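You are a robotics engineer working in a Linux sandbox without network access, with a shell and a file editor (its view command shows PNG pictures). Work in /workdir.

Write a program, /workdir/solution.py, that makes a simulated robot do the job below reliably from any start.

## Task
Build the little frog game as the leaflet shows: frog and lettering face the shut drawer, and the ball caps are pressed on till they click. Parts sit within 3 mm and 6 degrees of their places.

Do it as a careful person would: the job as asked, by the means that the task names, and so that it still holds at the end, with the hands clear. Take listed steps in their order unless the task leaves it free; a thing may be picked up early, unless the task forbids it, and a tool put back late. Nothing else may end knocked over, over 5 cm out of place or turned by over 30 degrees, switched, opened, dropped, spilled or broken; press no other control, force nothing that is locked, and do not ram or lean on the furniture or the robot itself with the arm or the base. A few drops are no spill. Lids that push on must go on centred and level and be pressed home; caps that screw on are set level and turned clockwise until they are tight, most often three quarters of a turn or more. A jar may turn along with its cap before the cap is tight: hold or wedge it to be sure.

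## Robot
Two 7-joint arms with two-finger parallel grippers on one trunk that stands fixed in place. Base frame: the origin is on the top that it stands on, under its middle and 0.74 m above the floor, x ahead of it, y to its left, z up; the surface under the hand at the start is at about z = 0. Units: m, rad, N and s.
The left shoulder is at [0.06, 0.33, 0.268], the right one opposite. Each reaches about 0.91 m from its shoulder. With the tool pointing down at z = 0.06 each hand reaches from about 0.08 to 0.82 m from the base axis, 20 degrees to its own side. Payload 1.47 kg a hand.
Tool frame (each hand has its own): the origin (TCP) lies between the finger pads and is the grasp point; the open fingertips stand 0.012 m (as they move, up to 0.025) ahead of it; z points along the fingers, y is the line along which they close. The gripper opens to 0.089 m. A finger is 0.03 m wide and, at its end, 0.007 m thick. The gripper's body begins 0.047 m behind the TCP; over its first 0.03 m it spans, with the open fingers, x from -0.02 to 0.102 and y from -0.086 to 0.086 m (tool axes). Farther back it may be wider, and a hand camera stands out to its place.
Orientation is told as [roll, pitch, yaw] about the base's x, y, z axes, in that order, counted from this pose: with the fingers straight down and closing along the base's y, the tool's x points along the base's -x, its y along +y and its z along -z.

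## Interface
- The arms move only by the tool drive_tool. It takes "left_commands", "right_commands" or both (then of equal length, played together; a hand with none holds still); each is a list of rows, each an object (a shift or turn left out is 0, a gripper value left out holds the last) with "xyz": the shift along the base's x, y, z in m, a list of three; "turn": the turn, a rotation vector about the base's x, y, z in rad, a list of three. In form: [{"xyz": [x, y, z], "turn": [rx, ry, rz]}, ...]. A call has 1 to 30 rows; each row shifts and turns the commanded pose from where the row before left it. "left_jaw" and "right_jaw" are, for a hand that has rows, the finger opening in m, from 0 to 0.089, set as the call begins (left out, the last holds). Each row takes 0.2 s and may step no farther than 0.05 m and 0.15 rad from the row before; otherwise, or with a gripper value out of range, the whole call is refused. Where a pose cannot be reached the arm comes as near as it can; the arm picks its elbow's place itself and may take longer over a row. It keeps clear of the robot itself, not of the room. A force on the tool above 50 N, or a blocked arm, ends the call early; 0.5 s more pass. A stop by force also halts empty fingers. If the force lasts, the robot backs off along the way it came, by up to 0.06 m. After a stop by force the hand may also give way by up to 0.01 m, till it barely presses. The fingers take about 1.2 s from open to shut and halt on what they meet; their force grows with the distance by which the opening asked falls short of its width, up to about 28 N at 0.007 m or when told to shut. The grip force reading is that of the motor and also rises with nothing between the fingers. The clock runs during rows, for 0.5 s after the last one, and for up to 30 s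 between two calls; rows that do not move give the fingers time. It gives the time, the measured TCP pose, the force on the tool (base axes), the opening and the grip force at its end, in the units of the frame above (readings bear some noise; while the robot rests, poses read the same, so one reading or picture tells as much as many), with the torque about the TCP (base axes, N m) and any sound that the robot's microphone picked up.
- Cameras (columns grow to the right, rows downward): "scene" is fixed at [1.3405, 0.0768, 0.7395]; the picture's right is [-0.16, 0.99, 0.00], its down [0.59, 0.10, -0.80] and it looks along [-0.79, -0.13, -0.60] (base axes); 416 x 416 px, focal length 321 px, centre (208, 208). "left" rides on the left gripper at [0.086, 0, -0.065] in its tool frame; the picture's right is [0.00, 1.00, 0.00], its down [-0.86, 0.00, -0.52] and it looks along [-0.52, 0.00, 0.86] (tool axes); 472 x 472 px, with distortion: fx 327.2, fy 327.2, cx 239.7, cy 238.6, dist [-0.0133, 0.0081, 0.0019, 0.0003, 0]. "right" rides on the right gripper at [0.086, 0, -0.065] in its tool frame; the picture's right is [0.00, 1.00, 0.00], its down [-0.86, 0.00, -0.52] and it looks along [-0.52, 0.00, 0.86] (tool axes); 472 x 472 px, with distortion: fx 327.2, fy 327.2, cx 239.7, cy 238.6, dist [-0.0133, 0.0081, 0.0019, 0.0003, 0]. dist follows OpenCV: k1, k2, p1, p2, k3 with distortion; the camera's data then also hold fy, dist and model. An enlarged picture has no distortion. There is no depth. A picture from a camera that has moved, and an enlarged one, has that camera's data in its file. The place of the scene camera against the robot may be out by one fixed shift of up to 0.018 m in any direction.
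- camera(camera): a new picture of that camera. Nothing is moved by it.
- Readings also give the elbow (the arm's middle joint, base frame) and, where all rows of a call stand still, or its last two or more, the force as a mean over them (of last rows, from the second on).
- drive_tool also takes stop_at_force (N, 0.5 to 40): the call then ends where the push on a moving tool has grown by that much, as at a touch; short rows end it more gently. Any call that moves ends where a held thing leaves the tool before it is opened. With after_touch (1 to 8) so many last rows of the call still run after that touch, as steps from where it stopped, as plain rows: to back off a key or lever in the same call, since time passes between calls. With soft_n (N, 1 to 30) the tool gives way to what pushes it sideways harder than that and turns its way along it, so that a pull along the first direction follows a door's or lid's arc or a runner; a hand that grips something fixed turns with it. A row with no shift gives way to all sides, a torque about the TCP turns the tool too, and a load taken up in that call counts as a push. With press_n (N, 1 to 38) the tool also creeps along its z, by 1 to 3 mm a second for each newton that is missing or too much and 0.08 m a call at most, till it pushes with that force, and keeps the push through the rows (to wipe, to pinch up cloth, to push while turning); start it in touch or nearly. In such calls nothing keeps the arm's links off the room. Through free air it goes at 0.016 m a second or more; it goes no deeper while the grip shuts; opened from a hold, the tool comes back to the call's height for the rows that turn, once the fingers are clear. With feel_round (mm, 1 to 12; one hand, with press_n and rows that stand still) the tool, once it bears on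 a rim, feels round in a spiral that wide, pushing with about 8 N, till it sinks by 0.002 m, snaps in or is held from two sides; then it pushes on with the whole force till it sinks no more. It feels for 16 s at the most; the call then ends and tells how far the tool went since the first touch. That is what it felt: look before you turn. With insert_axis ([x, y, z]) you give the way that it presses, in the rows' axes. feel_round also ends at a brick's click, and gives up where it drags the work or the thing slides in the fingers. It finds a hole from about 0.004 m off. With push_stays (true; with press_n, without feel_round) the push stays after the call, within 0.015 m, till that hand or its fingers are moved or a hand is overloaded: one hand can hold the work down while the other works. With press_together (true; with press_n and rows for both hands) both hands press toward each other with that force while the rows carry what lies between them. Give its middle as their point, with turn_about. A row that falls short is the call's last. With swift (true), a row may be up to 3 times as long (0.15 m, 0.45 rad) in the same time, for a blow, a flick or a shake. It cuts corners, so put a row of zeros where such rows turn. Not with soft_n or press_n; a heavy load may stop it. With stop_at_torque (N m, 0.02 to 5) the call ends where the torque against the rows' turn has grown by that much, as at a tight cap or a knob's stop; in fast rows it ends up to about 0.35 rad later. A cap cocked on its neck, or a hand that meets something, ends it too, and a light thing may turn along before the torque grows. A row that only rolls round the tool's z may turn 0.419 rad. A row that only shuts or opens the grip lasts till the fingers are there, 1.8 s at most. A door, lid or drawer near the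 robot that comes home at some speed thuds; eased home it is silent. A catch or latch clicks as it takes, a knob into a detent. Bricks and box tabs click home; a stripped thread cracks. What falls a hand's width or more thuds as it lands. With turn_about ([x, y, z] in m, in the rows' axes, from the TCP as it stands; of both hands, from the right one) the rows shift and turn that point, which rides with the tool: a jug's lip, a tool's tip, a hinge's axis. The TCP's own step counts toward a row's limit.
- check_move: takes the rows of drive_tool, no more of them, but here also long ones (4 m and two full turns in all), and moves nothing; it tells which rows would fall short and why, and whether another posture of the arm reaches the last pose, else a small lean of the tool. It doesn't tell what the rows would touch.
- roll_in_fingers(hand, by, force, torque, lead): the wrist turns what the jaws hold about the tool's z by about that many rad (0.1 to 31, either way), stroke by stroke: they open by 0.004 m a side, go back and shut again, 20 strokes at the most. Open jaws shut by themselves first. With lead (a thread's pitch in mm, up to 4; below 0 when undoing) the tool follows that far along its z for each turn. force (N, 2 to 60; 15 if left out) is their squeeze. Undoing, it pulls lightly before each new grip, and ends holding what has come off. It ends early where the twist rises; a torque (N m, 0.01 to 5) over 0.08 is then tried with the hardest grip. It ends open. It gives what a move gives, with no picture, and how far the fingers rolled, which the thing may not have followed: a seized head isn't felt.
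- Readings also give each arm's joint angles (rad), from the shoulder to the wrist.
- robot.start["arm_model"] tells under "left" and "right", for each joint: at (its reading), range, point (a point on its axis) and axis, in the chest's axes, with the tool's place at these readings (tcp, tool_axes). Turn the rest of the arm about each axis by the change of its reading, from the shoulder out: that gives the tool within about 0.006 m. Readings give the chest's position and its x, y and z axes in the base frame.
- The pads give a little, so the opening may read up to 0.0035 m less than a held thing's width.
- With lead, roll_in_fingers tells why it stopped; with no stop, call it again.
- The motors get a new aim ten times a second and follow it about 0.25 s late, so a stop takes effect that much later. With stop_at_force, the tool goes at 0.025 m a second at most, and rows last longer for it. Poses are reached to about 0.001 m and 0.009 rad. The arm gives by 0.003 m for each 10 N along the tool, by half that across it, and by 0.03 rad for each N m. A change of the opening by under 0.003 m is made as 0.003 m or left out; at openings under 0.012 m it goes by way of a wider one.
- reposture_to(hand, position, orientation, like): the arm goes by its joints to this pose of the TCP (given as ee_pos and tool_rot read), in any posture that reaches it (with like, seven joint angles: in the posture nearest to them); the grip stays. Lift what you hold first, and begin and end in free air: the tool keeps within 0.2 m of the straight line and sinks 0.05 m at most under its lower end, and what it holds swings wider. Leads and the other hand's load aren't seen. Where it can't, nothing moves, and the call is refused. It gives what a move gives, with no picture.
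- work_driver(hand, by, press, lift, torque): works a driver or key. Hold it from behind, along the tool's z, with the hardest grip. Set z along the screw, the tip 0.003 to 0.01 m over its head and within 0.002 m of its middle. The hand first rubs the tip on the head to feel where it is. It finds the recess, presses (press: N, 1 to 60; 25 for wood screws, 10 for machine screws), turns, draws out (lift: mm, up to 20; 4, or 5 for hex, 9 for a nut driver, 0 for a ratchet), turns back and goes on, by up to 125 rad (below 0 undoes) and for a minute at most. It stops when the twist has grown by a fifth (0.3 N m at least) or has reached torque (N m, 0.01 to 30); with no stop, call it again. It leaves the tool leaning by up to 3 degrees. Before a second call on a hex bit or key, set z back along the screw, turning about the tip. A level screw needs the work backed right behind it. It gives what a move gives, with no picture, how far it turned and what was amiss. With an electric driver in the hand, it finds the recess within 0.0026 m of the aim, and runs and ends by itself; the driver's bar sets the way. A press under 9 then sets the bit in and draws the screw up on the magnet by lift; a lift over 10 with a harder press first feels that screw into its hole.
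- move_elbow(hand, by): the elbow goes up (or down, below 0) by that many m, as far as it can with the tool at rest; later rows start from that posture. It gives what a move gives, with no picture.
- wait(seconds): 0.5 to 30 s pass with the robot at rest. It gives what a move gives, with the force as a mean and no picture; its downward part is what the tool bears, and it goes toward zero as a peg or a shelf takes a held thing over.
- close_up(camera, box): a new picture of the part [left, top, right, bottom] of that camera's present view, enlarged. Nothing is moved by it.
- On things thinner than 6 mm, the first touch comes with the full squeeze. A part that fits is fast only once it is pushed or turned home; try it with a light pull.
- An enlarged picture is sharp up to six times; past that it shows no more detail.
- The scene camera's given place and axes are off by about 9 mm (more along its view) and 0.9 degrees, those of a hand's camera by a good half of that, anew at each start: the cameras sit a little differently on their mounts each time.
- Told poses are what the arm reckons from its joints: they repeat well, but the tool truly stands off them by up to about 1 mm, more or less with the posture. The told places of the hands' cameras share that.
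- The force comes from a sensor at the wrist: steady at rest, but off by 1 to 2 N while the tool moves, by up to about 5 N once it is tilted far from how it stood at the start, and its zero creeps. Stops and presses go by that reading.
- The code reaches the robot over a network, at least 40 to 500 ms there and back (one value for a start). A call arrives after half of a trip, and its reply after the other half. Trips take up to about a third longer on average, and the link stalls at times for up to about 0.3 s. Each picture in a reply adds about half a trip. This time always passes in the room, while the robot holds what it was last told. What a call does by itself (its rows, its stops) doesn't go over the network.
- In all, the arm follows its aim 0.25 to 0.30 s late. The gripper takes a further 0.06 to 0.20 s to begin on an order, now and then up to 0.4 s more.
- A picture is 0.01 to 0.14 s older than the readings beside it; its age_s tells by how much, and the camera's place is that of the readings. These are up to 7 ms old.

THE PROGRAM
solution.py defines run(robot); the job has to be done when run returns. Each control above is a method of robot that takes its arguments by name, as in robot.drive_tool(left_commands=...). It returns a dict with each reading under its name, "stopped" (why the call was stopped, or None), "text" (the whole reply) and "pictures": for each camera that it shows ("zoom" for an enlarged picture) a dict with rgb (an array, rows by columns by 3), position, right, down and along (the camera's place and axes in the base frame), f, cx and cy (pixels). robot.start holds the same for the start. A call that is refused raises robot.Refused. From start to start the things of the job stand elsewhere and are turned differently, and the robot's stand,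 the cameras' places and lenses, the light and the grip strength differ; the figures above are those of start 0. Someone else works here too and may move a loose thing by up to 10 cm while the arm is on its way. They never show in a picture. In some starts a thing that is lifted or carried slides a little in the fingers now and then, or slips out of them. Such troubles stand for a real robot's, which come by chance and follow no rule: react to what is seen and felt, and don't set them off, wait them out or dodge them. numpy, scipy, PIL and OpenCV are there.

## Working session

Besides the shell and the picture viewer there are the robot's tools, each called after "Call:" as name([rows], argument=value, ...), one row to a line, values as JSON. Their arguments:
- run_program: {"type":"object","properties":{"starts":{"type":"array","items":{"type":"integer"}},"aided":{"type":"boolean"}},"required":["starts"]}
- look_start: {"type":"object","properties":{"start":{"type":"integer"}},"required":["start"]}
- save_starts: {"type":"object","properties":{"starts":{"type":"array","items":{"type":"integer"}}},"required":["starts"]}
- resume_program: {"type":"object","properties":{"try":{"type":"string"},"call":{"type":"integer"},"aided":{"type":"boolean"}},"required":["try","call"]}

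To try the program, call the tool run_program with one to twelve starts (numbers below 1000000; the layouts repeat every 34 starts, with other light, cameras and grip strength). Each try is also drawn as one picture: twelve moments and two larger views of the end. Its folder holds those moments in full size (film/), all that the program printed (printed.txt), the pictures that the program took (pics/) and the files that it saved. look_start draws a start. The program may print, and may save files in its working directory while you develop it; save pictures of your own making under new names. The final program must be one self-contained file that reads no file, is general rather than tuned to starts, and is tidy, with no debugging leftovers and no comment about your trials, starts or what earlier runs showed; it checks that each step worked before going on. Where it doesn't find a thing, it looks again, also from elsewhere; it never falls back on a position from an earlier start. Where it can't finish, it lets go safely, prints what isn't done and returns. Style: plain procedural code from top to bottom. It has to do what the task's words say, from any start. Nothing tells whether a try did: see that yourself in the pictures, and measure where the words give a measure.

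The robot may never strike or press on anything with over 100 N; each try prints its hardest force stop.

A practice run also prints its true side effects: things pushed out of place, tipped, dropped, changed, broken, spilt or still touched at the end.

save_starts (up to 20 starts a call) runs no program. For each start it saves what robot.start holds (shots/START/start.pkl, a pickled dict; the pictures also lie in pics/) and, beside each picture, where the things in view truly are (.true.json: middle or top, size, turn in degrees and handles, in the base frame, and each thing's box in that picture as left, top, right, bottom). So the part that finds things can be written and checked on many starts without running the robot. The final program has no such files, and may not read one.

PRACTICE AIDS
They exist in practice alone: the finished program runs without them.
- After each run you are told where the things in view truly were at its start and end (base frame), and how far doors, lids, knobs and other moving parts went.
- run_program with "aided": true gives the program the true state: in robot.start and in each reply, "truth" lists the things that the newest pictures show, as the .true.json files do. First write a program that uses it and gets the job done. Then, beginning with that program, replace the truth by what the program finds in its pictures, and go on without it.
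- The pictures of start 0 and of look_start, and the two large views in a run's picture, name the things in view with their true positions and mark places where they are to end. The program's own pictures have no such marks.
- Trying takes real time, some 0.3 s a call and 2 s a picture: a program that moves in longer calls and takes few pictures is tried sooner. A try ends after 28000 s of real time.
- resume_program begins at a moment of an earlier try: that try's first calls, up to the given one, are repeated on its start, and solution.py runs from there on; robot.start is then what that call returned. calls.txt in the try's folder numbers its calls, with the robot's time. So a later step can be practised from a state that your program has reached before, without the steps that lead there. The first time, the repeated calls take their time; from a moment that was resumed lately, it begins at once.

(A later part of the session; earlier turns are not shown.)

```bash
cd /workdir; cat src/60_survey.py src/40_search.py
```

```text
# ---------------------------------------------------------------- surveying the table

FREE = (8, 8, 8, 0.02, 0.02, 0.05)
REACHES = {'case': 130, 'drawer': 80, 'board rack': 90, 'peg rack': 110, 'back': 60, 'side': 60}  # from a spot of colour to the middle
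# Where the hand looks over the table from: bearing and distance from the shoulder, and which way it faces from that bearing.
SWEEP = [(-5, 520, -115), (15, 400, -140), (15, 540, -30), (50, 480, 100),
         (75, 430, 40), (35, 560, -60), (30, 330, 170), (-20, 400, 60), (0, 600, 30), (40, 400, -100)]


def upright(x, y, z, heading):
    """The tool pointing down, with its camera looking along the heading."""
    return flat(x, y, heading, z) @ DOWN


def azimuth(place):
    return np.arctan2(*(place[:2] - ARM['shoulder'][:2])[::-1])


def lookout(place, turn):
    """A pose high up from which the hand's camera sees a place, facing that many degrees from the arm's own way."""
    heading = azimuth(place) + turn * DEG
    return raised(upright(*carry(flat(*place[:2], heading), (-90, 0, 310)), heading), CRUISE)


def sweep_poses():
    return [upright(*carry(flat(*ARM['shoulder'][:2], bearing * DEG), (radius, 0, 400)), (bearing + turn) * DEG)
            for bearing, radius, turn in SWEEP]


def visits(poses):
    """Takes the hand to each of the poses in turn; an empty hand leaves out those that it can't get to."""
    for pose in poses:
        try:
            travel(pose, None if ARM['held'] else 89)
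        except Failed:
            if ARM['held']:
                raise
        else:
            yield pose


def close_views(middle, radius):
    """Enlarged views of a place, from three sides and from the scene camera."""
    views = [look('right', middle, radius) for _ in visits(lookout(middle, turn) for turn in (60, 180, 300))]
    return views + [look('scene', middle, radius)]


def calibrate(camera, fits, pose, leeway):
    """Finds how the camera truly sits from fits of the case in single views; gives the case's pose and the worst misfit."""
    matches = [body['matches'][0] for body in fits]
    mount = MOUNT[camera]
    priors = np.r_[[12 if camera == 'scene' else 5] * 3, [0.012] * 3, leeway, ([0.3] * 3 + [0.001] * 3) * len(fits)]

    def errors(values):
        sixes = (values * priors).reshape(-1, 6)
        eyes = [match['view']['told'] @ twist(slop) @ mount @ twist(sixes[0]) for match, slop in zip(matches, sixes[2:])]
        pixels = [misses(match, pose @ twist(sixes[1]), eye) / match['grain'] for match, eye in zip(matches, eyes)]
        return np.concatenate([np.arcsinh(np.concatenate(pixels)), values])

    values = optimize.least_squares(errors, np.zeros(len(priors)), max_nfev=40).x
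    sixes = (values * priors).reshape(-1, 6)
    MOUNT[camera] = mount @ twist(sixes[0])
    return pose @ twist(sixes[1]), abs(values[12:]).max()


def best_spot(kind, views, others):
    found = [locate(kind, views, others, spot, REACHES.get(kind, 30)) for spot in spots(kind, views, others, 3)]
    return max(found, key=lambda body: body['merit'], default=dict(merit=0))


def calibrate_hand(case):
    """Looks at the case from all round. Gives the views, or None if they don't agree on its place."""
    views, fits = [], []
    for turn, aside in ((60, 0), (180, 80), (180, -80), (300, 0)):
        heading = azimuth(case['pose'][:3, 3]) + turn * DEG
        travel(upright(*carry(flat(*case['pose'][:2, 3], heading), (-70, aside, 280)), heading), jaw=89)
        views.append(look())
        if not fits:
            case = locate('case', views, [], case['pose'][:3, 3], 160)
        fits.append(fit(case, views[-1:], [], 20, FREE))
        if fits[-1]['score'] < 0.7:
            return None
    pose, misfit = calibrate('right', fits, case['pose'], (10, 10, 0.15, 0.0005, 0.0005, 0.05))
    if misfit > 5:
        MOUNT['right'] = np.eye(4)
        return None
    WORLD['case'] = body_of('case', flat(*pose[:2, 3], yaw_of(pose)))
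    return views


def calibrate_scene():
    case = WORLD['case']
    for zoom in (1.8, 1.05):
        middle, radius = extent(case)
        view = look('scene', middle, zoom * radius)
        seen = case
        if zoom > 1.5:
            seen = locate('case', [view], [], middle, 80)
            seen['pose'] = flat(*seen['pose'][:2, 3], yaw_of(case['pose']))
        seen = fit(seen, [view], others_than('case'), 10, (20, 20, 20, 0.02, 0.02, 0.03))
        if seen['score'] > 0.5:
            calibrate('scene', [seen], case['pose'], [0.01] * 3 + [1e-4] * 3)


def stereo_points(views):
    """Places of the features that pairs of views share."""
    finder = cv2.SIFT_create(contrastThreshold=0.02)
    features = [finder.detectAndCompute(view['rgb'].mean(2).astype(np.uint8), None) for view in views]
    points = [np.zeros((0, 3))]
    for i, j in itertools.combinations(range(len(views)), 2):
        if min(len(features[i][0]), len(features[j][0])) < 2:
            continue
        pairs = [a for a, b in cv2.BFMatcher().knnMatch(features[i][1], features[j][1], k=2) if a.distance < 0.8 * b.distance]
        first, one = rays(views[i], np.array([features[i][0][a.queryIdx].pt for a in pairs]).reshape(-1, 2))
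        second, two = rays(views[j], np.array([features[j][0][a.trainIdx].pt for a in pairs]).reshape(-1, 2))
        across = np.cross(one, two)
        depth = (np.cross(second - first, two) * across).sum(1) / ((across ** 2).sum(1) + 1e-9)
        good = (abs(unit(across) @ (second - first)) < 2.5) & (norm(across, axis=1) > 0.12) & (depth > 100) & (depth < 900)
        points.append((first + one * depth[:, None])[good])
    return np.vstack(points)


def find_leaflet(views):
    """The leaflet is the leaning plane that holds the most features."""
    points = stereo_points(views)
    points = points[(points[:, 2] > 20) & (points[:, 2] < 270)]
    best = np.zeros(0, bool), None
    for yaw in np.arange(360) * DEG if len(points) else []:
        backs = points @ [-np.sin(yaw), np.cos(yaw), -LEAN]
        near = abs(backs - backs[:, None]) < 4
        if near.sum(1).max() > best[0].sum():
            best = near[near.sum(1).argmax()], yaw
    if best[0].sum() > 50 and np.ptp(points[best[0], 2]) > 100:
        along, back, up = carry(flat(0, 0, -best[1]), points[best[0]]).T
        slope, foot = np.polyfit(along, back - LEAN * up, 1)
        middle = np.quantile(along, [0.01, 0.99]).mean()
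        WORLD['leaflet'] = body_of('leaflet', flat(0, 0, best[1]) @ flat(middle, foot + slope * middle, slope))


def find_things(views):
    """Adds what is still unknown and is seen in the views to the world."""
    if 'leaflet' not in WORLD:
        find_leaflet(views)
    for kind in ('drawer', 'board rack', 'peg rack', 'frog'):
        body = best_spot(kind, views, others_than()) if kind not in WORLD else dict(merit=0)
        if body['merit'] > 0.5:
            WORLD[kind] = body_of(kind, body['pose'])
            for part, slot in SLOTS.get(kind, []):
                WORLD[new_name(part)] = dict(body_of(part, body['pose'] @ slot), base=kind, seat=slot, rack=kind, slot=slot)
    reds = [max((locate(kind, views, others_than(), spot, 20) for kind in ('cap', 'wheel')), key=lambda body: body['merit'])
            for spot in spots('cap', views, others_than(), 6)]
    for body in sorted(reds, key=lambda body: -body['merit']):
        if body['merit'] > 0.5 and new_name(body['kind']) and all(norm(extent(body)[0] - extent(other)[0]) > 22 for other in others_than()):
            WORLD[new_name(body['kind'])] = body_of(body['kind'], body['pose'])


def new_name(kind):
    return next((name for name in PARTS if name.split()[0] == kind and name not in WORLD), None)


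def find_case():
    """Finds the case and, by it, how the cameras sit. Gives the hand's views of it."""
    for pose in sweep_poses()[:5]:
        case = best_spot('case', [look('scene'), look()], others_than())
        views = calibrate_hand(case) if case['merit'] > 0.4 else None
        if views:
            calibrate_scene()
            return views
        travel(pose)
    raise Failed('the case was not found')


def survey():
    park_left_arm()
    views = find_case()
    for count, _ in enumerate(visits(sweep_poses()), 1):
        views.append(look())
        if count >= 4 and count % 2 == 0:
            find_things(views)
            if all(name in WORLD for name in PARTS + ['leaflet']):
                return
    missing = [name for name in PARTS if name not in WORLD]
    if missing:
        raise Failed('not found: ' + ', '.join(missing))


def ground_for(name):
    """The things that a part may come to lie on."""
    return [WORLD[base] for base in ('case', 'drawer', 'peg rack', 'board rack') if base != name]


def examine(name, spot):
    """Looks closely at a place for a part that may lie there any way up, or as it last stood."""
    kind, reach = WORLD[name]['kind'], REACHES.get(WORLD[name]['kind'], 25)
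    rests = [shift(z=levels(spot, ground_for(name))) @ resting(kind, up) for up in UPS.get(kind, []) + tumbles(kind)]
    starts = turned(rests, range(0, 360, 15)) + [centred(WORLD[name])]
    return locate(kind, close_views(spot, extent(WORLD[name])[1] + reach + 10), others_than(name), spot, reach, starts, fallen=True)


def find_again(name):
    """Looks for a thing that isn't where it was: round its last place first, then all over the table."""
    kind, near = WORLD[name]['kind'], extent(WORLD[name])[0] * [1, 1, 0]
    others, views, tried = others_than(name, *contents(name)), [], []
    for _ in visits([lookout(near, turn) for turn in (120, 240, 40)] + [raised(pose, CRUISE) for pose in sweep_poses()]):
        views += [look()] + ([look('scene', near, 330)] if len(views) < 3 else [])
        if name in PARTS[1:]:
            fresh = [spot for spot in spots(kind, views, others, 12, ground_for(name), 0.05) if all(norm(spot - old) > 20 for old in tried)]
            tried += fresh[:1]
            body = examine(name, fresh[0]) if fresh else dict(merit=0)
        else:
            body = best_spot(kind, views, others)
        if body['merit'] > 0.62:
            WORLD[name].update(base=None, lost=False)
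            move_base(name, body['pose'])
            return
    raise Failed(f'the {name} was not found again')


# ---------------------------------------------------------------- searching

WORKPLACE = (450.0, -150.0)
MARKS = {'case': 'green', 'drawer': 'wood', 'board rack': 'yellow', 'peg rack': 'blue', 'frog': 'frog', 'wheel': 'red', 'cap': 'red',
         'bridge': 'blue', 'post': 'black', 'back': 'yellow', 'side': 'yellow'}
UPS = {'cap': [X_AXIS, Z_AXIS], 'post': [X_AXIS, Y_AXIS], 'bridge': [Y_AXIS, -Y_AXIS]}  # what points up in a part at rest, if not its z
LATTICE = [unit(np.array(up, float)) for up in itertools.product((0, 1, -1), repeat=3) if any(up)]


def resting(kind, up):
    """The pose of a thing that rests on the table with that direction up and its middle over the origin."""
    turn = frame(Rotation.align_vectors([Z_AXIS], [up])[0].as_matrix(), (0, 0, 0))
    corners = corners_of(body_of(kind, turn))
    return shift(*-(corners.min(0) + corners.max(0))[:2] / 2, 0 if kind == 'case' else -corners[:, 2].min()) @ turn


def tumbles(kind):
    """What may point up in a part that has fallen, less the directions that look the same."""
    if kind == 'cap':
        return [up for up in LATTICE if up[0] >= 0 and up[1] == 0]
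    return [up for up in LATTICE if kind in ('frog', 'side') or tuple(up[:2]) >= (0, 0)]


def turned(poses, yaws=range(0, 360, 12)):
    """Each of the poses, turned about the upright by each of these degrees."""
    return [flat(0, 0, yaw * DEG) @ pose for pose in poses for yaw in yaws]


def centred(body):
    """The pose of a body moved till its middle is over the origin."""
    return shift(*-extent(body)[0][:2]) @ body['pose']


def levels(points, ground):
    """The height of what a thing would lie on at each of the points."""
    origin = np.array([*WORKPLACE, 1e6])
    ways = unit(points.reshape(-1, 3) * [1, 1, 0] - origin)
    return np.maximum(0, origin[2] + first_hits(origin, ways, ground)[0] * ways[:, 2]).reshape(points.shape[:-1])


def rectified(view, grid, colours, others):
    """Where a view has a free sight of the points of a level grid, and its masks of the colours there."""
    eye = eye_of(view)
    pixels, ways = project(view, grid), (grid - eye[:3, 3]).reshape(-1, 3)
    bodies = others + view['screens']
    reach, which = first_hits(eye[:3, 3], unit(ways), bodies)
    alike = colours + ['paper'] + (['hole', 'green', 'steel'] if 'black' in colours else [])
    free = (reach > norm(ways, axis=1)) & ~np.isin(colours_of(bodies)[which], alike) & (ways @ eye[:3, 2] > 0)
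    free = ndimage.binary_erosion(free.reshape(grid.shape[:2]), border_value=1) & (pixels.min(2) > 0) & (pixels.max(2) < view['size'] - 1)
    blur = max(0.3, 0.4 * norm(grid[0, 1] - grid[0, 0]) * view['f'] / norm(ways, axis=1).mean())
    masks = {colour: cv2.GaussianBlur(ramp(view['masks'][colour], 0.5, 0.85), (0, 0), blur) for colour in colours}
    return free.astype(np.float32), {colour: free * sample(mask, pixels) for colour, mask in masks.items()}


def spots(kind, views, others, count, ground=(), least=0.004):
    """The places on the table, or on the things of the ground, where the views best agree on the colour of this kind of thing."""
    middle, radius = extent(filled(kind, resting(kind, UPS.get(kind, [Z_AXIS])[0])))
    step = 5.0 if radius < 60 else 10.0
    grid = level_grid((*WORKPLACE, min(middle[2], 35)), 600, step)
    grid[..., 2] += levels(grid, ground)
    seen, votes = np.full(grid.shape[:2], 0.4), np.zeros(grid.shape[:2])
    for view in views:
        free, masks = rectified(view, grid, [MARKS[kind]], others)
        weight = ramp(-unit(grid - eye_of(view)[:3, 3])[..., 2], 0.3, 0.7)
        seen, votes = seen + free * weight, votes + masks[MARKS[kind]] * weight
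    share = ndimage.gaussian_filter((votes / seen) ** 2, 0.4 * radius / step)
    peaks = np.argwhere((share == ndimage.maximum_filter(share, int(radius / step) | 1)) & (share > least))
    return [grid[i, j] for i, j in sorted(peaks, key=lambda peak: -share[tuple(peak)])[:count]]


def guesses(kind, views, others, near, reach, starts):
    """Slides the thing's picture, in each of the starting poses, over the views; gives (overlap, pose), the best first."""
    model = filled(kind, starts[0])
    middle, radius = extent(model)
    middle, step = np.r_[near[:2], min(middle[2], corners_of(model)[:, 2].min() + DECK)], radius / 13
    colours = sorted(set(colours_of([model])) & set(views[0]['masks']))
    numbers = np.array([colours.index(colour) if colour in colours else -1 for colour in colours_of([model])])
    sights = []
    for view in views:
        origin = eye_of(view)[:3, 3]
        window = level_grid(middle, 1.15 * radius / max(0.5, unit(origin - middle)[2]), step)
        free, masks = rectified(view, level_grid(middle, (len(window) // 2 + int(reach / step) + 0.5) * step, step), colours, others)
        if free.mean() > 0.15:
            sights.append((origin, unit(window.reshape(-1, 3) - origin), len(window), free, masks, np.max(list(masks.values()), 0)))
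    found = []
    for start in starts if sights else []:
        pose = shift(*middle[:2]) @ start
        common, total = 0, 0
        for origin, ways, size, free, masks, coloured in sights:
            which = first_hits(origin, ways, [dict(model, pose=pose)])[1].reshape(size, size)
            slide = lambda image, shape: cv2.matchTemplate(image.astype(np.float32), shape.astype(np.float32), cv2.TM_CCORR)
            common = common + sum(slide(masks[colour], numbers[which] == k) for k, colour in enumerate(colours))
            total = total + slide(0.1 + 0.9 * free, numbers[which] >= 0) + slide(coloured, ndimage.binary_dilation(which >= 0, iterations=3))
        overlap = 2 * common / (total + 1)
        cell = np.array(np.unravel_index(overlap.argmax(), overlap.shape))
        found.append((overlap.max(), shift(*(cell - len(overlap) // 2) * step) @ pose))
    return sorted(found, key=lambda guess: -guess[0])


def clearest(views, others, middle, radius, count):
    """The views that show a place best."""
    def worth(view):
        sight = eye_of(view)[:3, 3] - middle
        free = rectified(view, level_grid(middle, radius, radius / 4), [], others)[0]
        return free.mean() ** 2 * view['f'] * sight[2] / (sight @ sight)
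    worths = np.array([worth(view) for view in views])
    return [views[k] for k in np.argsort(-worths)[:count] if worths[k] >= 0.3 * worths.max()]


def on_table(reach):
    """The leeway of a thing that rests on the table."""
    return reach, reach, 0.2, 0.001, 0.001, 0.2


def locate(kind, views, others, near, reach, starts=None, fallen=False):
    """The best fit of this kind of thing within reach of a place; its merit joins outline and colours."""
    starts = starts or turned([resting(kind, up) for up in UPS.get(kind, [Z_AXIS])])
    model = filled(kind, starts[0])
    middle, radius = extent(model)
    band, views = max(4, radius / 7), clearest(views, others, np.r_[near[:2], middle[2]], radius, 3)
    leeway, tries = ((8, 8, 8, 0.3, 0.3, 0.3), 12) if fallen else (on_table(band), 4)
    best, tried = dict(model, merit=0.0, score=0.0), []
    for overlap, pose in guesses(kind, views, others, near, reach, starts):
        if len(tried) == tries or overlap < 0.2 or overlap + 1 < 2 * best['merit']:
            break
        if all(norm(turn_between(pose, other)) > 0.7 for other in tried):
            tried.append(pose)
            body = fit(dict(model, pose=pose), views, others, band * (1 + fallen), leeway, slack=0.3)
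            body.update(overlap=overlap, merit=(overlap + body['score']) / 2)
            best = max(best, body, key=lambda each: each['merit'])
    return best
```

```bash
cd /workdir; cat src/30_vision.py; cat dev/hook.py dev/full.py dev/lg.sh
```

```text
# ---------------------------------------------------------------- seeing

MOUNT = {'right': np.eye(4), 'scene': np.eye(4)}  # where each camera truly is, seen from its told place
GREY = {}  # how a plain grey looks in each camera


def told_eye(picture):
    axes = np.array([picture['right'], picture['down'], picture['along']]).T
    return frame(axes, 1000 * np.asarray(picture['position']))


def table_grey(picture):
    """The commonest colour of the table's top ahead of the robot, as logarithms."""
    seen = carry(inv(told_eye(picture)), level_grid((450, -200, 0), 300, 8).reshape(-1, 3))
    pixels = ([picture['cx'], picture['cy']] + picture['f'] * seen[:, :2] / seen[:, 2:]).astype(int)
    pixels = pixels[(seen[:, 2] > 0) & (pixels.min(1) >= 0) & (pixels.max(1) < len(picture['rgb']))]
    logs = np.log(picture['rgb'][pixels[:, 1], pixels[:, 0]] + 4.0)
    tint = logs - logs.mean(1, keepdims=True)
    near = np.ones(len(logs), bool)
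    for _ in range(5):
        distance = norm(tint - np.median(tint[near], 0), axis=1)
        near = distance < max(0.1, np.quantile(distance, 0.2))
    return np.median(tint[near], 0) + np.median(logs[near])


def colour_masks(logs):
    """For each colour of the models, how much each pixel looks like it, from 0 to 1."""
    warm, lemon, light = logs[..., 0] - logs[..., 1], logs[..., 1] - logs[..., 2], logs.max(2)
    masks = dict(red=ramp(warm - 0.6 * np.maximum(lemon, 0), 0.27, 0.5),
                 yellow=ramp(lemon - abs(warm - 0.2), 0.42, 0.66),
                 frog=ramp(np.minimum(-1.4 * warm, lemon), 0.26, 0.44),
                 blue=ramp(-lemon, 0.25, 0.45))
    plain = 1 - np.max(list(masks.values()), 0)
    masks['wood'] = plain * ramp(np.minimum(warm, lemon), 0.07, 0.19)
    masks['green'] = plain * ramp(np.minimum(-warm, lemon + 0.15), 0.08, 0.2)
    plain = plain - masks['wood'] - masks['green']
    masks['hole'] = ramp(-light, -0.55, 0.55)
    masks['cream'] = plain * ramp(light, -0.3, 0.5)
    masks['black'] = (1 - masks['green']) * np.minimum(1, plain + masks['wood'] * 0.5) * ramp(-light, 0.15, 0.75)
    return {colour: mask.astype(np.float32) for colour, mask in masks.items()}


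def view_of(picture, camera, screens):
    """A picture made ready for matching; the screens are the hand, the arm and the load as they stood."""
    rgb = cv2.GaussianBlur(picture['rgb'].astype(np.float32), (0, 0), 0.8)
    return dict(camera=camera, told=told_eye(picture), f=picture['f'], screens=screens, rgb=rgb, size=len(rgb),
                centre=np.array([picture['cx'], picture['cy']]) - 0.5,
                masks=colour_masks(np.log(rgb + 4) - GREY[camera]))


def eye_of(view):
    return view['told'] @ MOUNT[view['camera']]


def project(view, points, eye=None):
    seen = carry(inv(eye_of(view) if eye is None else eye), points)
    return view['centre'] + view['f'] * seen[..., :2] / np.maximum(seen[..., 2:], 1)


def rays(view, pixels):
    eye = eye_of(view)
    return eye[:3, 3], unit(np.c_[(pixels - view['centre']) / view['f'], np.ones(len(pixels))] @ eye[:3, :3].T)


def on_level(origin, directions, height):
    return origin + directions * ((height - origin[2]) / np.minimum(directions[:, 2], -1e-3))[:, None]


def first_hits(origin, directions, bodies):
    """For each ray, how far it goes and the number of the piece that it meets (-1 for none)."""
    reach, which = np.full(len(directions), np.inf), np.full(len(directions), -1)
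    number = 0
    for body in bodies:
        start, ways = carry(inv(body['pose']), origin), directions @ body['pose'][:3, :3]
        for piece in body['pieces']:
            offset = piece['middle'] - start
            near = np.flatnonzero(offset @ offset - np.maximum(ways @ offset, 0) ** 2 < piece['radius'] ** 2)
            if len(near):
                slopes = ways[near] @ piece['planes'][:, :3].T + 1e-12
                steps = -(piece['planes'][:, :3] @ start + piece['planes'][:, 3]) / slopes
                enter = np.where(slopes < 0, steps, -np.inf).max(1)
                hit = (enter > 0) & (enter < np.where(slopes > 0, steps, np.inf).min(1)) & (enter < reach[near])
                reach[near[hit]], which[near[hit]] = enter[hit], number
            number += 1
    return reach, which


def colours_of(bodies):
    return np.array([piece['colour'] for body in bodies for piece in body['pieces']] + [''])


def rim_of(view, body, piece, spacing):
    """Points on the outline of one piece as the camera sees it, with their outward normals in the picture."""
    pixels = project(view, carry(body['pose'], piece['corners']))
    ring = cv2.convexHull(pixels.astype(np.float32), returnPoints=False)[:, 0]
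    ring = np.r_[ring, ring[0]]
    sides = np.diff(pixels[ring], axis=0)
    lengths = norm(sides, axis=1)
    marks = np.r_[0, np.cumsum(np.maximum(lengths / spacing, np.clip(lengths / 3 - 1, 1e-9, 3)).clip(0, 100))]
    places = np.linspace(0, marks[-1], max(8, int(marks[-1])), endpoint=False) + marks[-1] / 997
    side = np.minimum(np.searchsorted(marks, places) - 1, len(sides) - 1)
    share = ((places - marks[side]) / np.diff(marks)[side])[:, None]
    points = piece['corners'][ring[side]] * (1 - share) + piece['corners'][ring[side + 1]] * share
    return points, unit(sides[side, ::-1] * [1, -1])


def outline(view, body, others):
    """The points of a body that the view should show as a change of colour."""
    span = np.ptp(project(view, corners_of(body)), axis=0).max()
    spacing = np.clip(span / 45, 1.5, 9)
    eye = eye_of(view)
    parts = [(number, *rim_of(view, body, piece, spacing)) for number, piece in enumerate(body['pieces'])
             if piece['colour'] in view['masks'] and carry(inv(eye) @ body['pose'], piece['corners'])[:, 2].min() > 5]
    if not parts:
        return np.zeros((0, 3)), np.zeros((0, 2)), np.zeros(0, str)
    numbers = np.concatenate([np.full(len(points), number) for number, points, _ in parts])
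    points, normals = (np.vstack([part[k] for part in parts]) for k in (1, 2))
    places = carry(body['pose'], points)
    pixels = project(view, places)
    bodies = [body] + view['screens'] + others
    colours = colours_of(bodies)
    inner = first_hits(*rays(view, pixels - 1.5 * normals), bodies)[1]
    reach, outer = first_hits(*rays(view, pixels + 2.5 * normals), bodies)
    own, beside = colours[numbers], colours[outer]
    good = (inner == numbers) & (beside != own) & (pixels.min(1) > 4) & (pixels.max(1) < view['size'] - 5)
    good &= (reach > norm(places - eye[:3, 3], axis=1) - 12) | ((outer < len(body['pieces'])) & (outer >= 0))
    good &= ~((own == 'black') & np.isin(beside, ('hand', 'hole', 'green')))
    wall = ((project(view, places - 12 * Z_AXIS) - pixels) * normals).sum(1)
    good &= (own != 'hole') | (wall > 0) | (wall < -14)
    return points[good], normals[good], own[good]


def sample(image, pixels):
    pixels = pixels.astype(np.float32)
    return cv2.remap(image, pixels[..., 0], pixels[..., 1], cv2.INTER_LINEAR, borderMode=cv2.BORDER_REPLICATE)


def match_edges(view, body, others, reach):
    """Looks across the outline, up to reach mm to each side, for the edges that belong to it."""
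    points, normals, colours = outline(view, body, others)
    if len(points) == 0:
        return None
    places = carry(body['pose'], points)
    pixels = project(view, places)
    grain = carry(inv(eye_of(view)), places)[:, 2] / view['f']
    half = int(np.clip(reach / np.median(grain), 2, 150)) + 3
    steps = np.arange(-half, half + 1.0)
    line = pixels[:, None] + steps[:, None] * normals[:, None]
    rgb, mask = sample(view['rgb'], line), np.zeros(line.shape[:2])
    for colour in set(colours):
        mask[colours == colour] = sample(view['masks'][colour], line[colours == colour])
    slope = norm(rgb[:, 2:] - rgb[:, :-2], axis=2)[:, 1:-1]
    fall = np.maximum(mask[:, :-4] - mask[:, 4:], 0)
    merit = np.sqrt(slope) * fall * (1 - 0.5 * abs(steps[2:-2]) / half)
    rows, best = np.arange(len(points)), merit[:, 1:-1].argmax(1) + 1
    found = fall[rows, best] > 0.15
    best = np.clip(best + np.array([slope[rows, best + k] for k in (-1, 0, 1)]).argmax(0) - 1, 1, slope.shape[1] - 2)
    before, peak, after = (slope[rows, best + k] for k in (-1, 0, 1))
    offset = steps[2:-2][best] + np.clip(0.5 * (before - after) / np.minimum(before - 2 * peak + after, -1e-6), -1, 1)
    return dict(view=view, points=points[found], normals=normals[found], grain=grain[found], total=len(points),
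                pixels=(pixels + offset[:, None] * normals)[found])


def misses(match, pose, eye=None):
    """How far, in mm, each found edge lies outside the outline of a body at this pose."""
    pixels = project(match['view'], carry(pose, match['points']), eye)
    return ((match['pixels'] - pixels) * match['normals']).sum(1) * match['grain']


def robust_step(errors, slopes, scales, priors, values):
    """Least squares that plays down outliers, with every unknown drawn toward zero by its prior."""
    for widen in (4, 2, 1, 1, 1):
        weights = 1 / (1 + ((errors + slopes @ values) / (scales * widen)) ** 2) ** 2 / scales ** 2
        values = np.linalg.solve(slopes.T @ (slopes * weights[:, None]) + np.diag(1 / np.square(priors)),
                                 -slopes.T @ (errors * weights))
    return values


def fit(body, views, others, reach, leeway, axes=None, slack=0.0):
    """Moves a body onto its edges in the views.

    leeway tells how freely it may shift along and turn about each of the axes (those of the base if none
    are given), and slack how far each view as a whole may be off. The result carries the share of the
    outline that was found in place, as its score.
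    """
    body = dict(body, score=0.0, matches=[])
    pivot = frame(np.eye(3) if axes is None else axes[:3, :3], extent(body)[0])
    start, six = inv(pivot) @ body['pose'], np.zeros(6)
    nudges = np.array([0.1] * 3 + [0.001] * 3)
    for band in np.geomspace(reach, 0.8, 3 + int(np.log2(reach))):
        matches = [match_edges(view, body, others, band) for view in views]
        matches = [match for match in matches if match and len(match['points']) > 5]
        if not matches:
            return dict(body, matches=[])
        errors, slopes, scales = [], [], []
        for k, match in enumerate(matches):
            error = misses(match, body['pose'])
            slope = np.zeros((len(error), 6 + 3 * len(matches)))
            for i, nudge in enumerate(np.diag(nudges)):
                slope[:, i] = (misses(match, pivot @ twist(six + nudge) @ start) - error) / nudges[i]
            slope[:, 6 + 3 * k:9 + 3 * k] = np.c_[match['normals'], match['grain']]
            errors.append(error - slope[:, :6] @ six)
            slopes.append(slope)
            scales.append(np.maximum(match['grain'] * 1.2, band / 3))
        priors = np.r_[leeway, [slack + 1e-3, slack + 1e-3, 0.5] * len(matches)]
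        errors, slopes, scales = np.concatenate(errors), np.vstack(slopes), np.concatenate(scales)
        now = np.r_[six, np.zeros(3 * len(matches))]
        values = robust_step(errors, slopes, scales, priors, now)
        six = values[:6]
        body['pose'] = pivot @ twist(six) @ start
    close = abs(errors + slopes @ values) < np.maximum(2 * scales, 0.6)
    return dict(body, matches=matches, score=close.sum() / (sum(match['total'] for match in matches) + 5))


def best_fit(body, views, others, trials, axes=None, slack=0.0):
    """Fits with each (reach, leeway) in turn; a later, freer fit counts only where it is clearly better."""
    fits = [fit(body, views, others, reach, leeway, axes, slack) for reach, leeway in trials]
    return fits[np.argmax([found['score'] - 0.075 * rank for rank, found in enumerate(fits)])]
# ---- development hooks
import pickle as _pickle, time as _time, glob as _glob, traceback as _tb
np.set_printoptions(precision=1, suppress=True, linewidth=200)
_print = print
def print(*a):
    with open('log.txt', 'a') as f: _print(*a, file=f)
DEV = dict(calls=0, views=0, truth=None, quiet=False)
def six(T): return np.r_[T[:3,3], Rotation.from_matrix(T[:3,:3]).as_rotvec()/DEG]
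_KIND={'game case':'case','score drawer':'drawer','frog':'frog','ball cap':'cap','mill wheel':'wheel','mill post':'post','bridge':'bridge','back board':'back','side board':'side','leaflet':'leaflet'}
def true_body(t):
    k=_KIND[t['name']];c=1000*np.array(t['centre']);T=flat(c[0],c[1],t['yaw']*DEG,c[2])
    if k=='leaflet': return body_of(k,flat(c[0],c[1],t['yaw']*DEG)@shift(0,-96.5,0))
    if k=='cap' and t['tilt']>45: T=T@spin(PI/2*Y_AXIS)
    co=corners_of(body_of(k,np.eye(4)));m=(co.min(0)+co.max(0))/2
    if k=='case': m[2]=88.5
    return body_of(k,T@shift(*-m))
class _Proxy:
    def __init__(s, robot): s._r = robot; s.start = robot.start; s.Refused = robot.Refused
    def __getattr__(s, name):
        f = getattr(s._r, name)
        def call(**kw):
            DEV['calls'] += 1
            r = f(**kw)
            if r.get('truth'): DEV['truth'] = r['truth']
            if name in ('camera', 'close_up'): return r
            extra = [l for l in r['text'].split('\n') if l.split(':')[0] not in r and 'joints allow' not in l and l.strip()]
            opts = {k: (round(v, 4) if isinstance(v, float) else v) for k, v in kw.items() if 'commands' not in k and k not in ('position', 'orientation', 'like')}
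            print('   #%d %.0fs %s' % (DEV['calls'], r['time_s'], name[:5]), len(kw.get('right_commands', [])), opts or '', 1000*np.array(r['right_ee_pos']), 'F', np.array(r['right_force']),
                  'w %.1f' % (1000*r['right_width']), 'j', np.array(r['right_joint angles'])[[2, 6]], (r['stopped'] or '')[:95], extra or '', 'HEARD ' + r['heard'] if r.get('heard') else '')
            return r
        return call
_look = look
def look(camera='right', middle=None, radius=None):
    DEV['truth'] = None
    v = _look(camera, middle, radius); DEV['views'] += 1; v['n'] = DEV['views']
    _pickle.dump(dict(view={k: (x if k != 'rgb' else x.astype(np.float16)) for k, x in v.items() if k not in ('masks', 'screens')}, joints=ARM['reading']['right_joint angles'], tool=ARM['tool'], width=ARM['width'], truth=DEV['truth'], grey=dict(GREY), mount=dict(MOUNT),
        world={k: _lean(b) for k, b in WORLD.items()}, held=ARM['held'], hold=ARM['hold'], call=DEV['calls']), open('v_%03d.pkl' % DEV['views'], 'wb'))
    print('   #%d view %d %s' % (DEV['calls'], DEV['views'], camera))
    return v
def _lean(b): return {k: x for k, x in b.items() if k not in ('matches', 'pieces')}
def save_state(tag, **more):
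    print('=== STATE', tag, 'call', DEV['calls'])
    arm = {k: x for k, x in ARM.items() if k not in ('robot', 'reading')}
    _pickle.dump(dict(arm=arm, world={k: _lean(b) for k, b in WORLD.items()}, mount=MOUNT, grey=GREY, dev=dict(DEV), more=more), open('s_%s.pkl' % tag, 'wb'))
def load_state(robot, run, tag):
    a = str(run).split('.')
    s = _pickle.load(open(_glob.glob('/workdir/runs/%03d_start%s/s_%s.pkl' % (int(a[0]), a[1] if len(a) > 1 else '*', tag))[0], 'rb'))
    ARM.update(s['arm'], robot=robot); ARM.setdefault('heard', ''); ARM.setdefault('used', []); MOUNT.update(s['mount']); GREY.update(s['grey']); DEV.update(s['dev'])
    WORLD.clear(); WORLD.update({k: dict(b, pieces=PIECES[b['kind']]) for k, b in s['world'].items()})
    if robot is not None: note(robot.start)
    return s['more']
def trace(*a): print('  *', *[round(float(x), 2) if isinstance(x, float) else x for x in a])
def truth(kind):
    look()
    return [(np.array(t['centre'])*1000, t['yaw'], t.get('tilt')) for t in DEV['truth'] or [] if _KIND[t['name']] == kind]
def load_view(robot, run, tag, n):
    load_state(robot, run, tag); a = str(run).split('.')
    d = _pickle.load(open('/workdir/runs/%03d_start%s/v_%03d.pkl' % (int(a[0]), a[1], n), 'rb'))
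    WORLD.clear(); WORLD.update({k: dict(b, pieces=PIECES[b['kind']]) for k, b in d['world'].items()})
    ARM.update(held=d['held'], hold=d['hold']); DEV.update(calls=d['call'], views=n)
    if d['held']: ARM.update(grasp=dict(hold=d['hold'], width=d['width'], jaw=d['width'] + 14, cost=0), origin=dict(WORLD[d['held']]))
_fit_part, _run, _find_again, _examine = fit_part, run, find_again, examine
def fit_part(name):
    save_state(name.replace(' ', ''))
    try: _fit_part(name)
    except Failed as e:
        trace('GAVE UP', name, e, truth(WORLD[name]['kind'])); _print('gave up', name); raise
def run(robot):
    try: _run(_Proxy(robot))
    except Exception: print(_tb.format_exc()); _print('EXC', _tb.format_exc()[-200:])
    print('=== END')
def find_again(name):
    trace('AGAIN', name); save_state('again%d' % DEV['calls']); old = WORLD[name]['pose']; _find_again(name); trace('AGAIN found', name, six(WORLD[name]['pose']), 'moved', WORLD[name]['pose'][:2, 3] - old[:2, 3])
def examine(name, spot):
    b = _examine(name, spot); trace('AGAIN examined', spot, b['merit'], b['score']); return b
#!/bin/bash
# lg.sh RUN.START from to : log lines between two calls, shortened
d=$(ls -d /workdir/runs/$(printf %03d ${1%.*})_start${1#*.})
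awk -v a=$2 -v b=$3 '{ if (match($0,/^ +#[0-9]+/)) { n=substr($1,2)+0 } if (n>=a && n<=b) print }' $d/log.txt | grep -v "^ *#[0-9]* [0-9]*s drive 1  \[" | sed "s/'stop_at_force'/sf/; s/'right_jaw'/jaw/; s/ (right hand)//; s/the force on the tool changed.*/FORCE/; s/; the commanded.*//; s/  */ /g; s/\[ /[/g" | grep -v "${4:-ZZZZ}" | cut -c1-170
```

```bash
cd /workdir; ls; ls runs 2>/dev/null | tail -5; ls -d */033* 2>/dev/null; cat dev/sum.py; cat dev/off.py
```

```text
backup
dev
pics
runs
shots
solution.py
src
start0
030_start9
031_start9
032_start11
033_start3
033_start7
runs/033_start3
runs/033_start7
import sys,glob,re
# sum.py RUN[.START]: the troubles of runs
for a in sys.argv[1:]:
    p=a.split('.')
    for d in sorted(glob.glob('/workdir/runs/%03d_start%s'%(int(p[0]),p[1] if len(p)>1 else '*')),key=lambda d:int(d.split('start')[1])):
        L=open(d+'/log.txt').read().split('\n');print('#####',d.split('/')[-1]);part='';call=''
        for l in L:
            m=re.match(r'\s+#(\d+)',l);call=m.group(1) if m else call
            if l.startswith('=== STATE') and 'again' not in l: part=l.split()[2]
            if re.search(r'TROUBLE|GAVE UP|Error|Failed|left the tool|\* lane|AGAIN|RETRY|blocked|HEARD (?!snap)',l) or re.match(r'  \* seated \S+( \d)? (?!None)[a-z]',l): print(' ',part,'#'+call,l.strip()[:200])
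"""offline helpers: exec src into this namespace"""
import glob,pickle,sys,time,json
for _f in sorted(glob.glob('/workdir/src/[0-9]*.py')): exec(compile(open(_f).read(),_f,'exec'))
np.set_printoptions(precision=2,suppress=True,linewidth=170)
def kload(run,tag):
    P=pickle.load(open(glob.glob(f'/workdir/runs/{run}*/k_{tag}.pkl')[0],'rb'));h=P['hand'];r=P['reading']
    hh=h if h!='scene' else 'right'
    T=frame(Rotation.from_euler('xyz',r[hh+'_tool_rot']).as_matrix()@np.diag([-1.,1,-1]),1000*np.array(r[hh+'_ee_pos']))
    if h not in GREY: GREY[h]=table_grey(pickle.load(open('/workdir/shots/0/start.pkl','rb'))['pictures'][h]);MOUNT.setdefault(h,np.eye(4))
    return view_of(P,h,hand_body(T,r[hh+'_width']*1000))
def draw(view,bodies,others=[],size=520,txt='',found=True):
    k=size/view['size'];im=cv2.resize((255*(view['rgb'][:,:,::-1]/255)**.75).astype(np.uint8),(size,size),interpolation=cv2.INTER_CUBIC)
    for b in bodies:
        p,n,c=outline(dict(view,screens=[s for s in view['screens'] if 'kind' not in s]),b,[o for o in others+bodies if o is not b])
        for q in (project(view,carry(b['pose'],p))+.5)*k-.5: cv2.circle(im,tuple((q*16).astype(int)),20,(255,0,255),-1,cv2.LINE_AA,4)
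        for m in b.get('matches',[]):
            if m['view'] is view and found:
                for q in (m['pixels']+.5)*k-.5: cv2.circle(im,tuple((q*16).astype(int)),12,(255,255,0),-1,cv2.LINE_AA,4)
    cv2.putText(im,txt,(4,14),0,.5,(0,255,255),1);return im
def sheet(ims,cols,f='/tmp/a.png'):
    h=max(i.shape[0] for i in ims);w=max(i.shape[1] for i in ims)
    ims=[np.pad(i,((0,h-i.shape[0]),(0,w-i.shape[1]),(0,0))) for i in ims]
    while len(ims)%cols: ims.append(np.zeros_like(ims[0]))
    cv2.imwrite(f,np.vstack([np.hstack(ims[i:i+cols]) for i in range(0,len(ims),cols)]))
def six(T): return np.r_[T[:3,3],Rotation.from_matrix(T[:3,:3]).as_rotvec()/DEG]
def ortho(view,T,lim,px=520,grid=5):
    """view re-projected on the x-y plane of T"""
    a0,a1,b0,b1=lim;s=max(a1-a0,b1-b0)/px
    A,B=np.meshgrid(np.arange(a0,a1,s),np.arange(b1,b0,-s))
    im=sample(view['rgb'],project(view,carry(T,np.dstack([A,B,0*A]))))[:,:,::-1]
    im=(255*(im/255.)**.6).astype(np.uint8).copy();o=im.copy()
    for k in np.arange(np.ceil(a0/grid)*grid,a1,grid):
        x=int(round((k-a0)/s));cv2.line(o,(x,0),(x,9999),(255,255,0),1);[cv2.putText(i,'%g'%k,(x+2,12),0,0.38,(255,0,255),1) for i in(im,o)]
    for k in np.arange(np.ceil(b0/grid)*grid,b1,grid):
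        y=int(round((b1-k)/s));cv2.line(o,(0,y),(9999,y),(255,255,0),1);[cv2.putText(i,'%g'%k,(2,y-2),0,0.38,(255,0,255),1) for i in(im,o)]
    return cv2.addWeighted(im,0.75,o,0.25,0)
XZ=spin(PI/2*X_AXIS); YZ=spin(PI/2*Z_AXIS)@XZ
def rundir(run):
    a=str(run).split('.');return glob.glob('/workdir/runs/%03d_start%s'%(int(a[0]),a[1] if len(a)>1 else '*'))[0]
def startof(run): return int(rundir(run).split('start')[1])
class FakeRobot:
    def __init__(s,n): s.start=pickle.load(open(f'/workdir/shots/{n}/start.pkl','rb'))
KIND={'game case':'case','score drawer':'drawer','frog':'frog','ball cap':'cap','mill wheel':'wheel','mill post':'post','bridge':'bridge','back board':'back','side board':'side','leaflet':'leaflet'}
def true_body(t):
    k=KIND[t['name']];c=1000*np.array(t['centre']);T=flat(c[0],c[1],t['yaw']*DEG,c[2])
    if k=='leaflet': return body_of(k,flat(c[0],c[1],t['yaw']*DEG)@shift(0,-96.5,0))
    if k=='cap' and t['tilt']>45: T=T@spin(PI/2*Y_AXIS)
    co=corners_of(body_of(k,np.eye(4)));m=(co.min(0)+co.max(0))/2
    if k=='case': m[2]=88.5
    return body_of(k,T@shift(*-m))
def truth_of(n):
    return [true_body(t) for t in json.load(open(f'/workdir/shots/{n%34}/pics/000_scene.true.json'))['things']]
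def vload(run,n,state=False):
    d=pickle.load(open(rundir(run)+f'/v_{n:03d}.pkl','rb'));v=d['view'];v['rgb']=v['rgb'].astype(np.float32)
    GREY.update(d['grey'])
    if state:
        MOUNT.update(d['mount']);WORLD.clear();WORLD.update({k:body_of(*b) if type(b) is tuple else dict(b,pieces=PIECES[b['kind']]) for k,b in d['world'].items()});ARM.update(held=d['held'],hold=d['hold'],tool=d['tool'],width=d['width'])
    v['masks']=colour_masks(np.log(v['rgb']+4)-GREY[v['camera']]);v['screens']=[hand_body(d['tool'],d['width'])];v['d']=d
    if v['camera']=='scene' and 'joints' in d:
        if 'start' not in ARM: ARM['start']=FakeRobot(0).start
        v['screens'].append(arm_body(forward([d['joints']])[2][0],d['tool']))
    if d['held']: v['screens'].append(body_of(d['held'].split()[0],d['tool']@d['hold']))
    return v
def sload(run,tag):
    s=pickle.load(open(rundir(run)+f'/s_{tag}.pkl','rb'))
    ARM.update(s['arm']);MOUNT.update(s['mount']);GREY.update(s['grey']);WORLD.clear();WORLD.update({k:dict(b,pieces=PIECES[b['kind']]) for k,b in s['world'].items()});return s['more']
def nviews(run): return len(glob.glob(rundir(run)+'/v_*.pkl'))
SYM={'cap':360,'wheel':180,'post':180,'bridge':180}
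def errs(tr):
    o=[]
    for k,b in WORLD.items():
        c=[t for t in tr if t['kind']==b['kind']]
        if not c: continue
        t=min(c,key=lambda t:norm(extent(t)[0]-extent(b)[0]));d=norm(extent(t)[0]-extent(b)[0])
        ax=2 if b['kind']=='cap' else 0
        a=(np.arctan2(*b['pose'][1::-1,ax])-np.arctan2(*t['pose'][1::-1,ax]))/DEG;m=SYM.get(b['kind'],360);a=(a+m/2)%m-m/2
        o.append('%s %.0f/%.0f'%(k,d,a)+('(%.2f)'%b['merit'] if 'merit' in b else '')+(' !!!' if d>8 or abs(a)>12 else ''))
    return '  '.join(o)+' missing %s'%[p for p in PARTS if p not in WORLD]
def world_from_truth(n):
    begin(FakeRobot(n))
    for b in truth_of(n):
        k=b['kind'];name=k if k in('case','leaflet') else new_name(k)
        if k=='cap': b['pose']=b['pose']@spin(PI*Z_AXIS) if b['pose'][2,0]<0 else b['pose']
        if k in('cap','wheel','frog','drawer'): b['pose'][2,3]-=corners_of(b)[:,2].min()
        WORLD[name]=b
    WORLD['board rack']=body_of('board rack',WORLD['back']['pose']@inv(SLOTS['board rack'][0][1]))
    WORLD['peg rack']=body_of('peg rack',WORLD['post 1']['pose']@inv(SLOTS['peg rack'][0][1]))
```

```bash
cd /workdir; ls runs/033_start3 | grep -v '^v_' ; grep -n "STATE\|DOUBT\|\* seat\|TROUBLE" runs/033_start3/log.txt | head -70 | cut -c1-170
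```

```text
calls.txt
film
film.png
log.txt
pics
printed.txt
s_again323.pkl
s_again365.pkl
s_again707.pkl
s_again727.pkl
s_again87.pkl
s_back.pkl
s_bridge1.pkl
s_bridge2.pkl
s_cap1.pkl
s_cap2.pkl
s_drawer.pkl
s_frog.pkl
s_post1.pkl
s_post2.pkl
s_side1.pkl
s_side2.pkl
s_wheel.pkl
solution.py
26:=== STATE drawer call 25
106:=== STATE again87 call 87
175:  * seat drawer 1 0.91 69 [ 1.2  0.1  0.1 -0.1 -0.1  0. ]
176:=== STATE frog call 136
201:  * seat frog 1 0.86 194 [ 0.8 -0.4  0.  -0.  -0.1  0. ]
202:=== STATE bridge1 call 153
228:  * seat bridge 1 1 0.78 104 [-1.2  0.1 -0.  -0.  -0.   0.1]
229:=== STATE bridge2 call 170
254:  * seat bridge 2 1 0.81 104 [-1.  -0.2 -0.   0.  -0.  -0.4]
255:=== STATE post1 call 186
281:  * seat post 1 1 0.92 117 [-0.6 -0.7 -0.1  0.1  0.  -0.2]
282:=== STATE post2 call 203
308:  * seat post 2 1 0.95 118 [ 0.  -0.4 -0.1  0.2 -0.1  0.5]
309:=== STATE wheel call 220
335:  * seat wheel 1 0.9 100 [ 0.5 -0.3 -0.   0.2  0.1 -0.6]
336:=== STATE back call 238
372:  * seat back 1 0.95 96 [-0.5 -0.2  0.   0.   0.  -0. ]
373:=== STATE side1 call 261
427:  * seat side 1 1 0.94 79 [ 0.   0.2  0.  -0.1 -0.  -0. ]
428:=== STATE side2 call 296
455:  * seat side 2 1 0.95 94 [-0.  -0.5  0.   0.   0.  -0. ]
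456:=== STATE cap1 call 314
466:  * TROUBLE the cap 1 slipped from the fingers
470:=== STATE again323 call 323
514:  * seat cap 1 1 0.87 104 [-0.7  0.1 -0.   0.  -0.  -0. ]
515:=== STATE cap2 call 355
526:  * TROUBLE the hand was stopped in row 12 (right hand): the held thing left the tool; the commanded pose is now the measured one
530:=== STATE again365 call 365
813:  * seat cap 2 1 0.88 88 [ 0.9 -0.5  0.1 -0.  -0.  -0. ]
823:  * seat drawer 4 0.97 215 [-0.1 -0.5  0.1 -0.1  0.  -0.1]
824:  * seat frog 4 0.72 690 [-0.5  0.9  0.3  0.1 -0.3  0.6]
825:  * seat bridge 1 4 0.62 553 [ 0.8 -0.3 -0.4 -0.  -0.   0.1]
826:  * seat bridge 2 4 0.63 547 [ 0.9  0.  -0.3  0.  -0.1  0.3]
827:  * seat post 1 4 0.81 274 [ 0.3  0.4 -0.2 -0.1  0.  -0.1]
828:  * seat post 2 4 0.83 281 [-0.2  0.6 -0.1 -0.  -0.  -0.1]
829:  * seat wheel 4 0.93 409 [-0.  -0.1  0.3  0.1 -0.   0.1]
830:  * seat back 4 0.97 511 [ 1.  -0.1  0.3  0.1 -0.  -0. ]
831:  * seat side 1 4 0.86 329 [-3.4  0.2  0.3  0.1  0.4 -0. ]
832:  * DOUBT side 1
842:  * seat side 1 4 0.9 332 [-4.  -0.1  0.8 -0.1  0.4  0. ]
843:  * seat side 2 4 0.96 324 [-4.3  0.6  0.8  0.1  0.4  0. ]
844:  * DOUBT side 2
855:  * seat side 2 4 0.86 309 [-2.7  0.2  3.5 -0.2  1.  -0. ]
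856:  * seat cap 1 4 0.97 331 [ 0.4  0.1  0.   0.  -0.1  0. ]
857:  * seat cap 2 4 0.96 206 [-1.   0.4  0.6  0.1  0.1  0. ]
858:=== STATE side1 call 605
912:  * seat side 1 1 0.95 90 [-0.  -0.1  0.  -0.   0.   0.2]
913:=== STATE side2 call 640
963:  * seat side 2 1 0.95 93 [-0.  -0.5  0.   0.   0.  -0. ]
972:  * seat drawer 4 0.97 216 [-0.  -0.1  0.  -0.  -0.  -0. ]
973:  * seat frog 4 0.74 692 [ 0.4 -0.   0.2  0.1 -0.1  0.2]
974:  * seat bridge 1 4 0.62 558 [ 0.1 -0.1 -0.2 -0.  -0.  -0.1]
975:  * seat bridge 2 4 0.65 540 [-0.1  0.  -0.1 -0.1 -0.  -0.3]
976:  * seat post 1 4 0.8 273 [-0.4  0.2 -0.1 -0.   0.  -0. ]
977:  * seat post 2 4 0.79 280 [ 0.2 -0.  -0.1 -0.   0.  -0. ]
978:  * seat wheel 4 0.94 411 [-0.1  0.1  0.2  0.1 -0.1  0.3]
979:  * seat back 4 0.98 511 [ 0.1  0.2  0.   0.1 -0.  -0.1]
980:  * seat side 1 4 0.83 330 [-3.1  0.2  0.3  0.1  0.4 -0.1]
981:  * DOUBT side 1
992:  * seat side 1 4 0.9 335 [-4.2 -0.2  0.8 -0.1  0.3  0.1]
993:  * seat side 2 4 0.94 321 [-4.   0.5  0.7  0.1  0.5  0.1]
994:  * DOUBT side 2
1006:  * seat side 2 4 0.86 320 [-2.8  0.1  0.3  0.   0.3  0.2]
1007:  * seat cap 1 4 0.0 0 [ 0.  0. -0.  0. -0.  0.]
1008:  * DOUBT cap 1
1018:  * seat cap 1 4 0.0 0 [ 0. -0.  0. -0.  0. -0.]
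1020:=== STATE again707 call 707
1034:  * seat cap 2 4 0.0 0 [ 0. -0.  0. -0.  0. -0.]
1035:  * DOUBT cap 2
1046:  * seat cap 2 4 0.0 0 [ 0.   0.3 -0.  -0.   0.   0. ]
```

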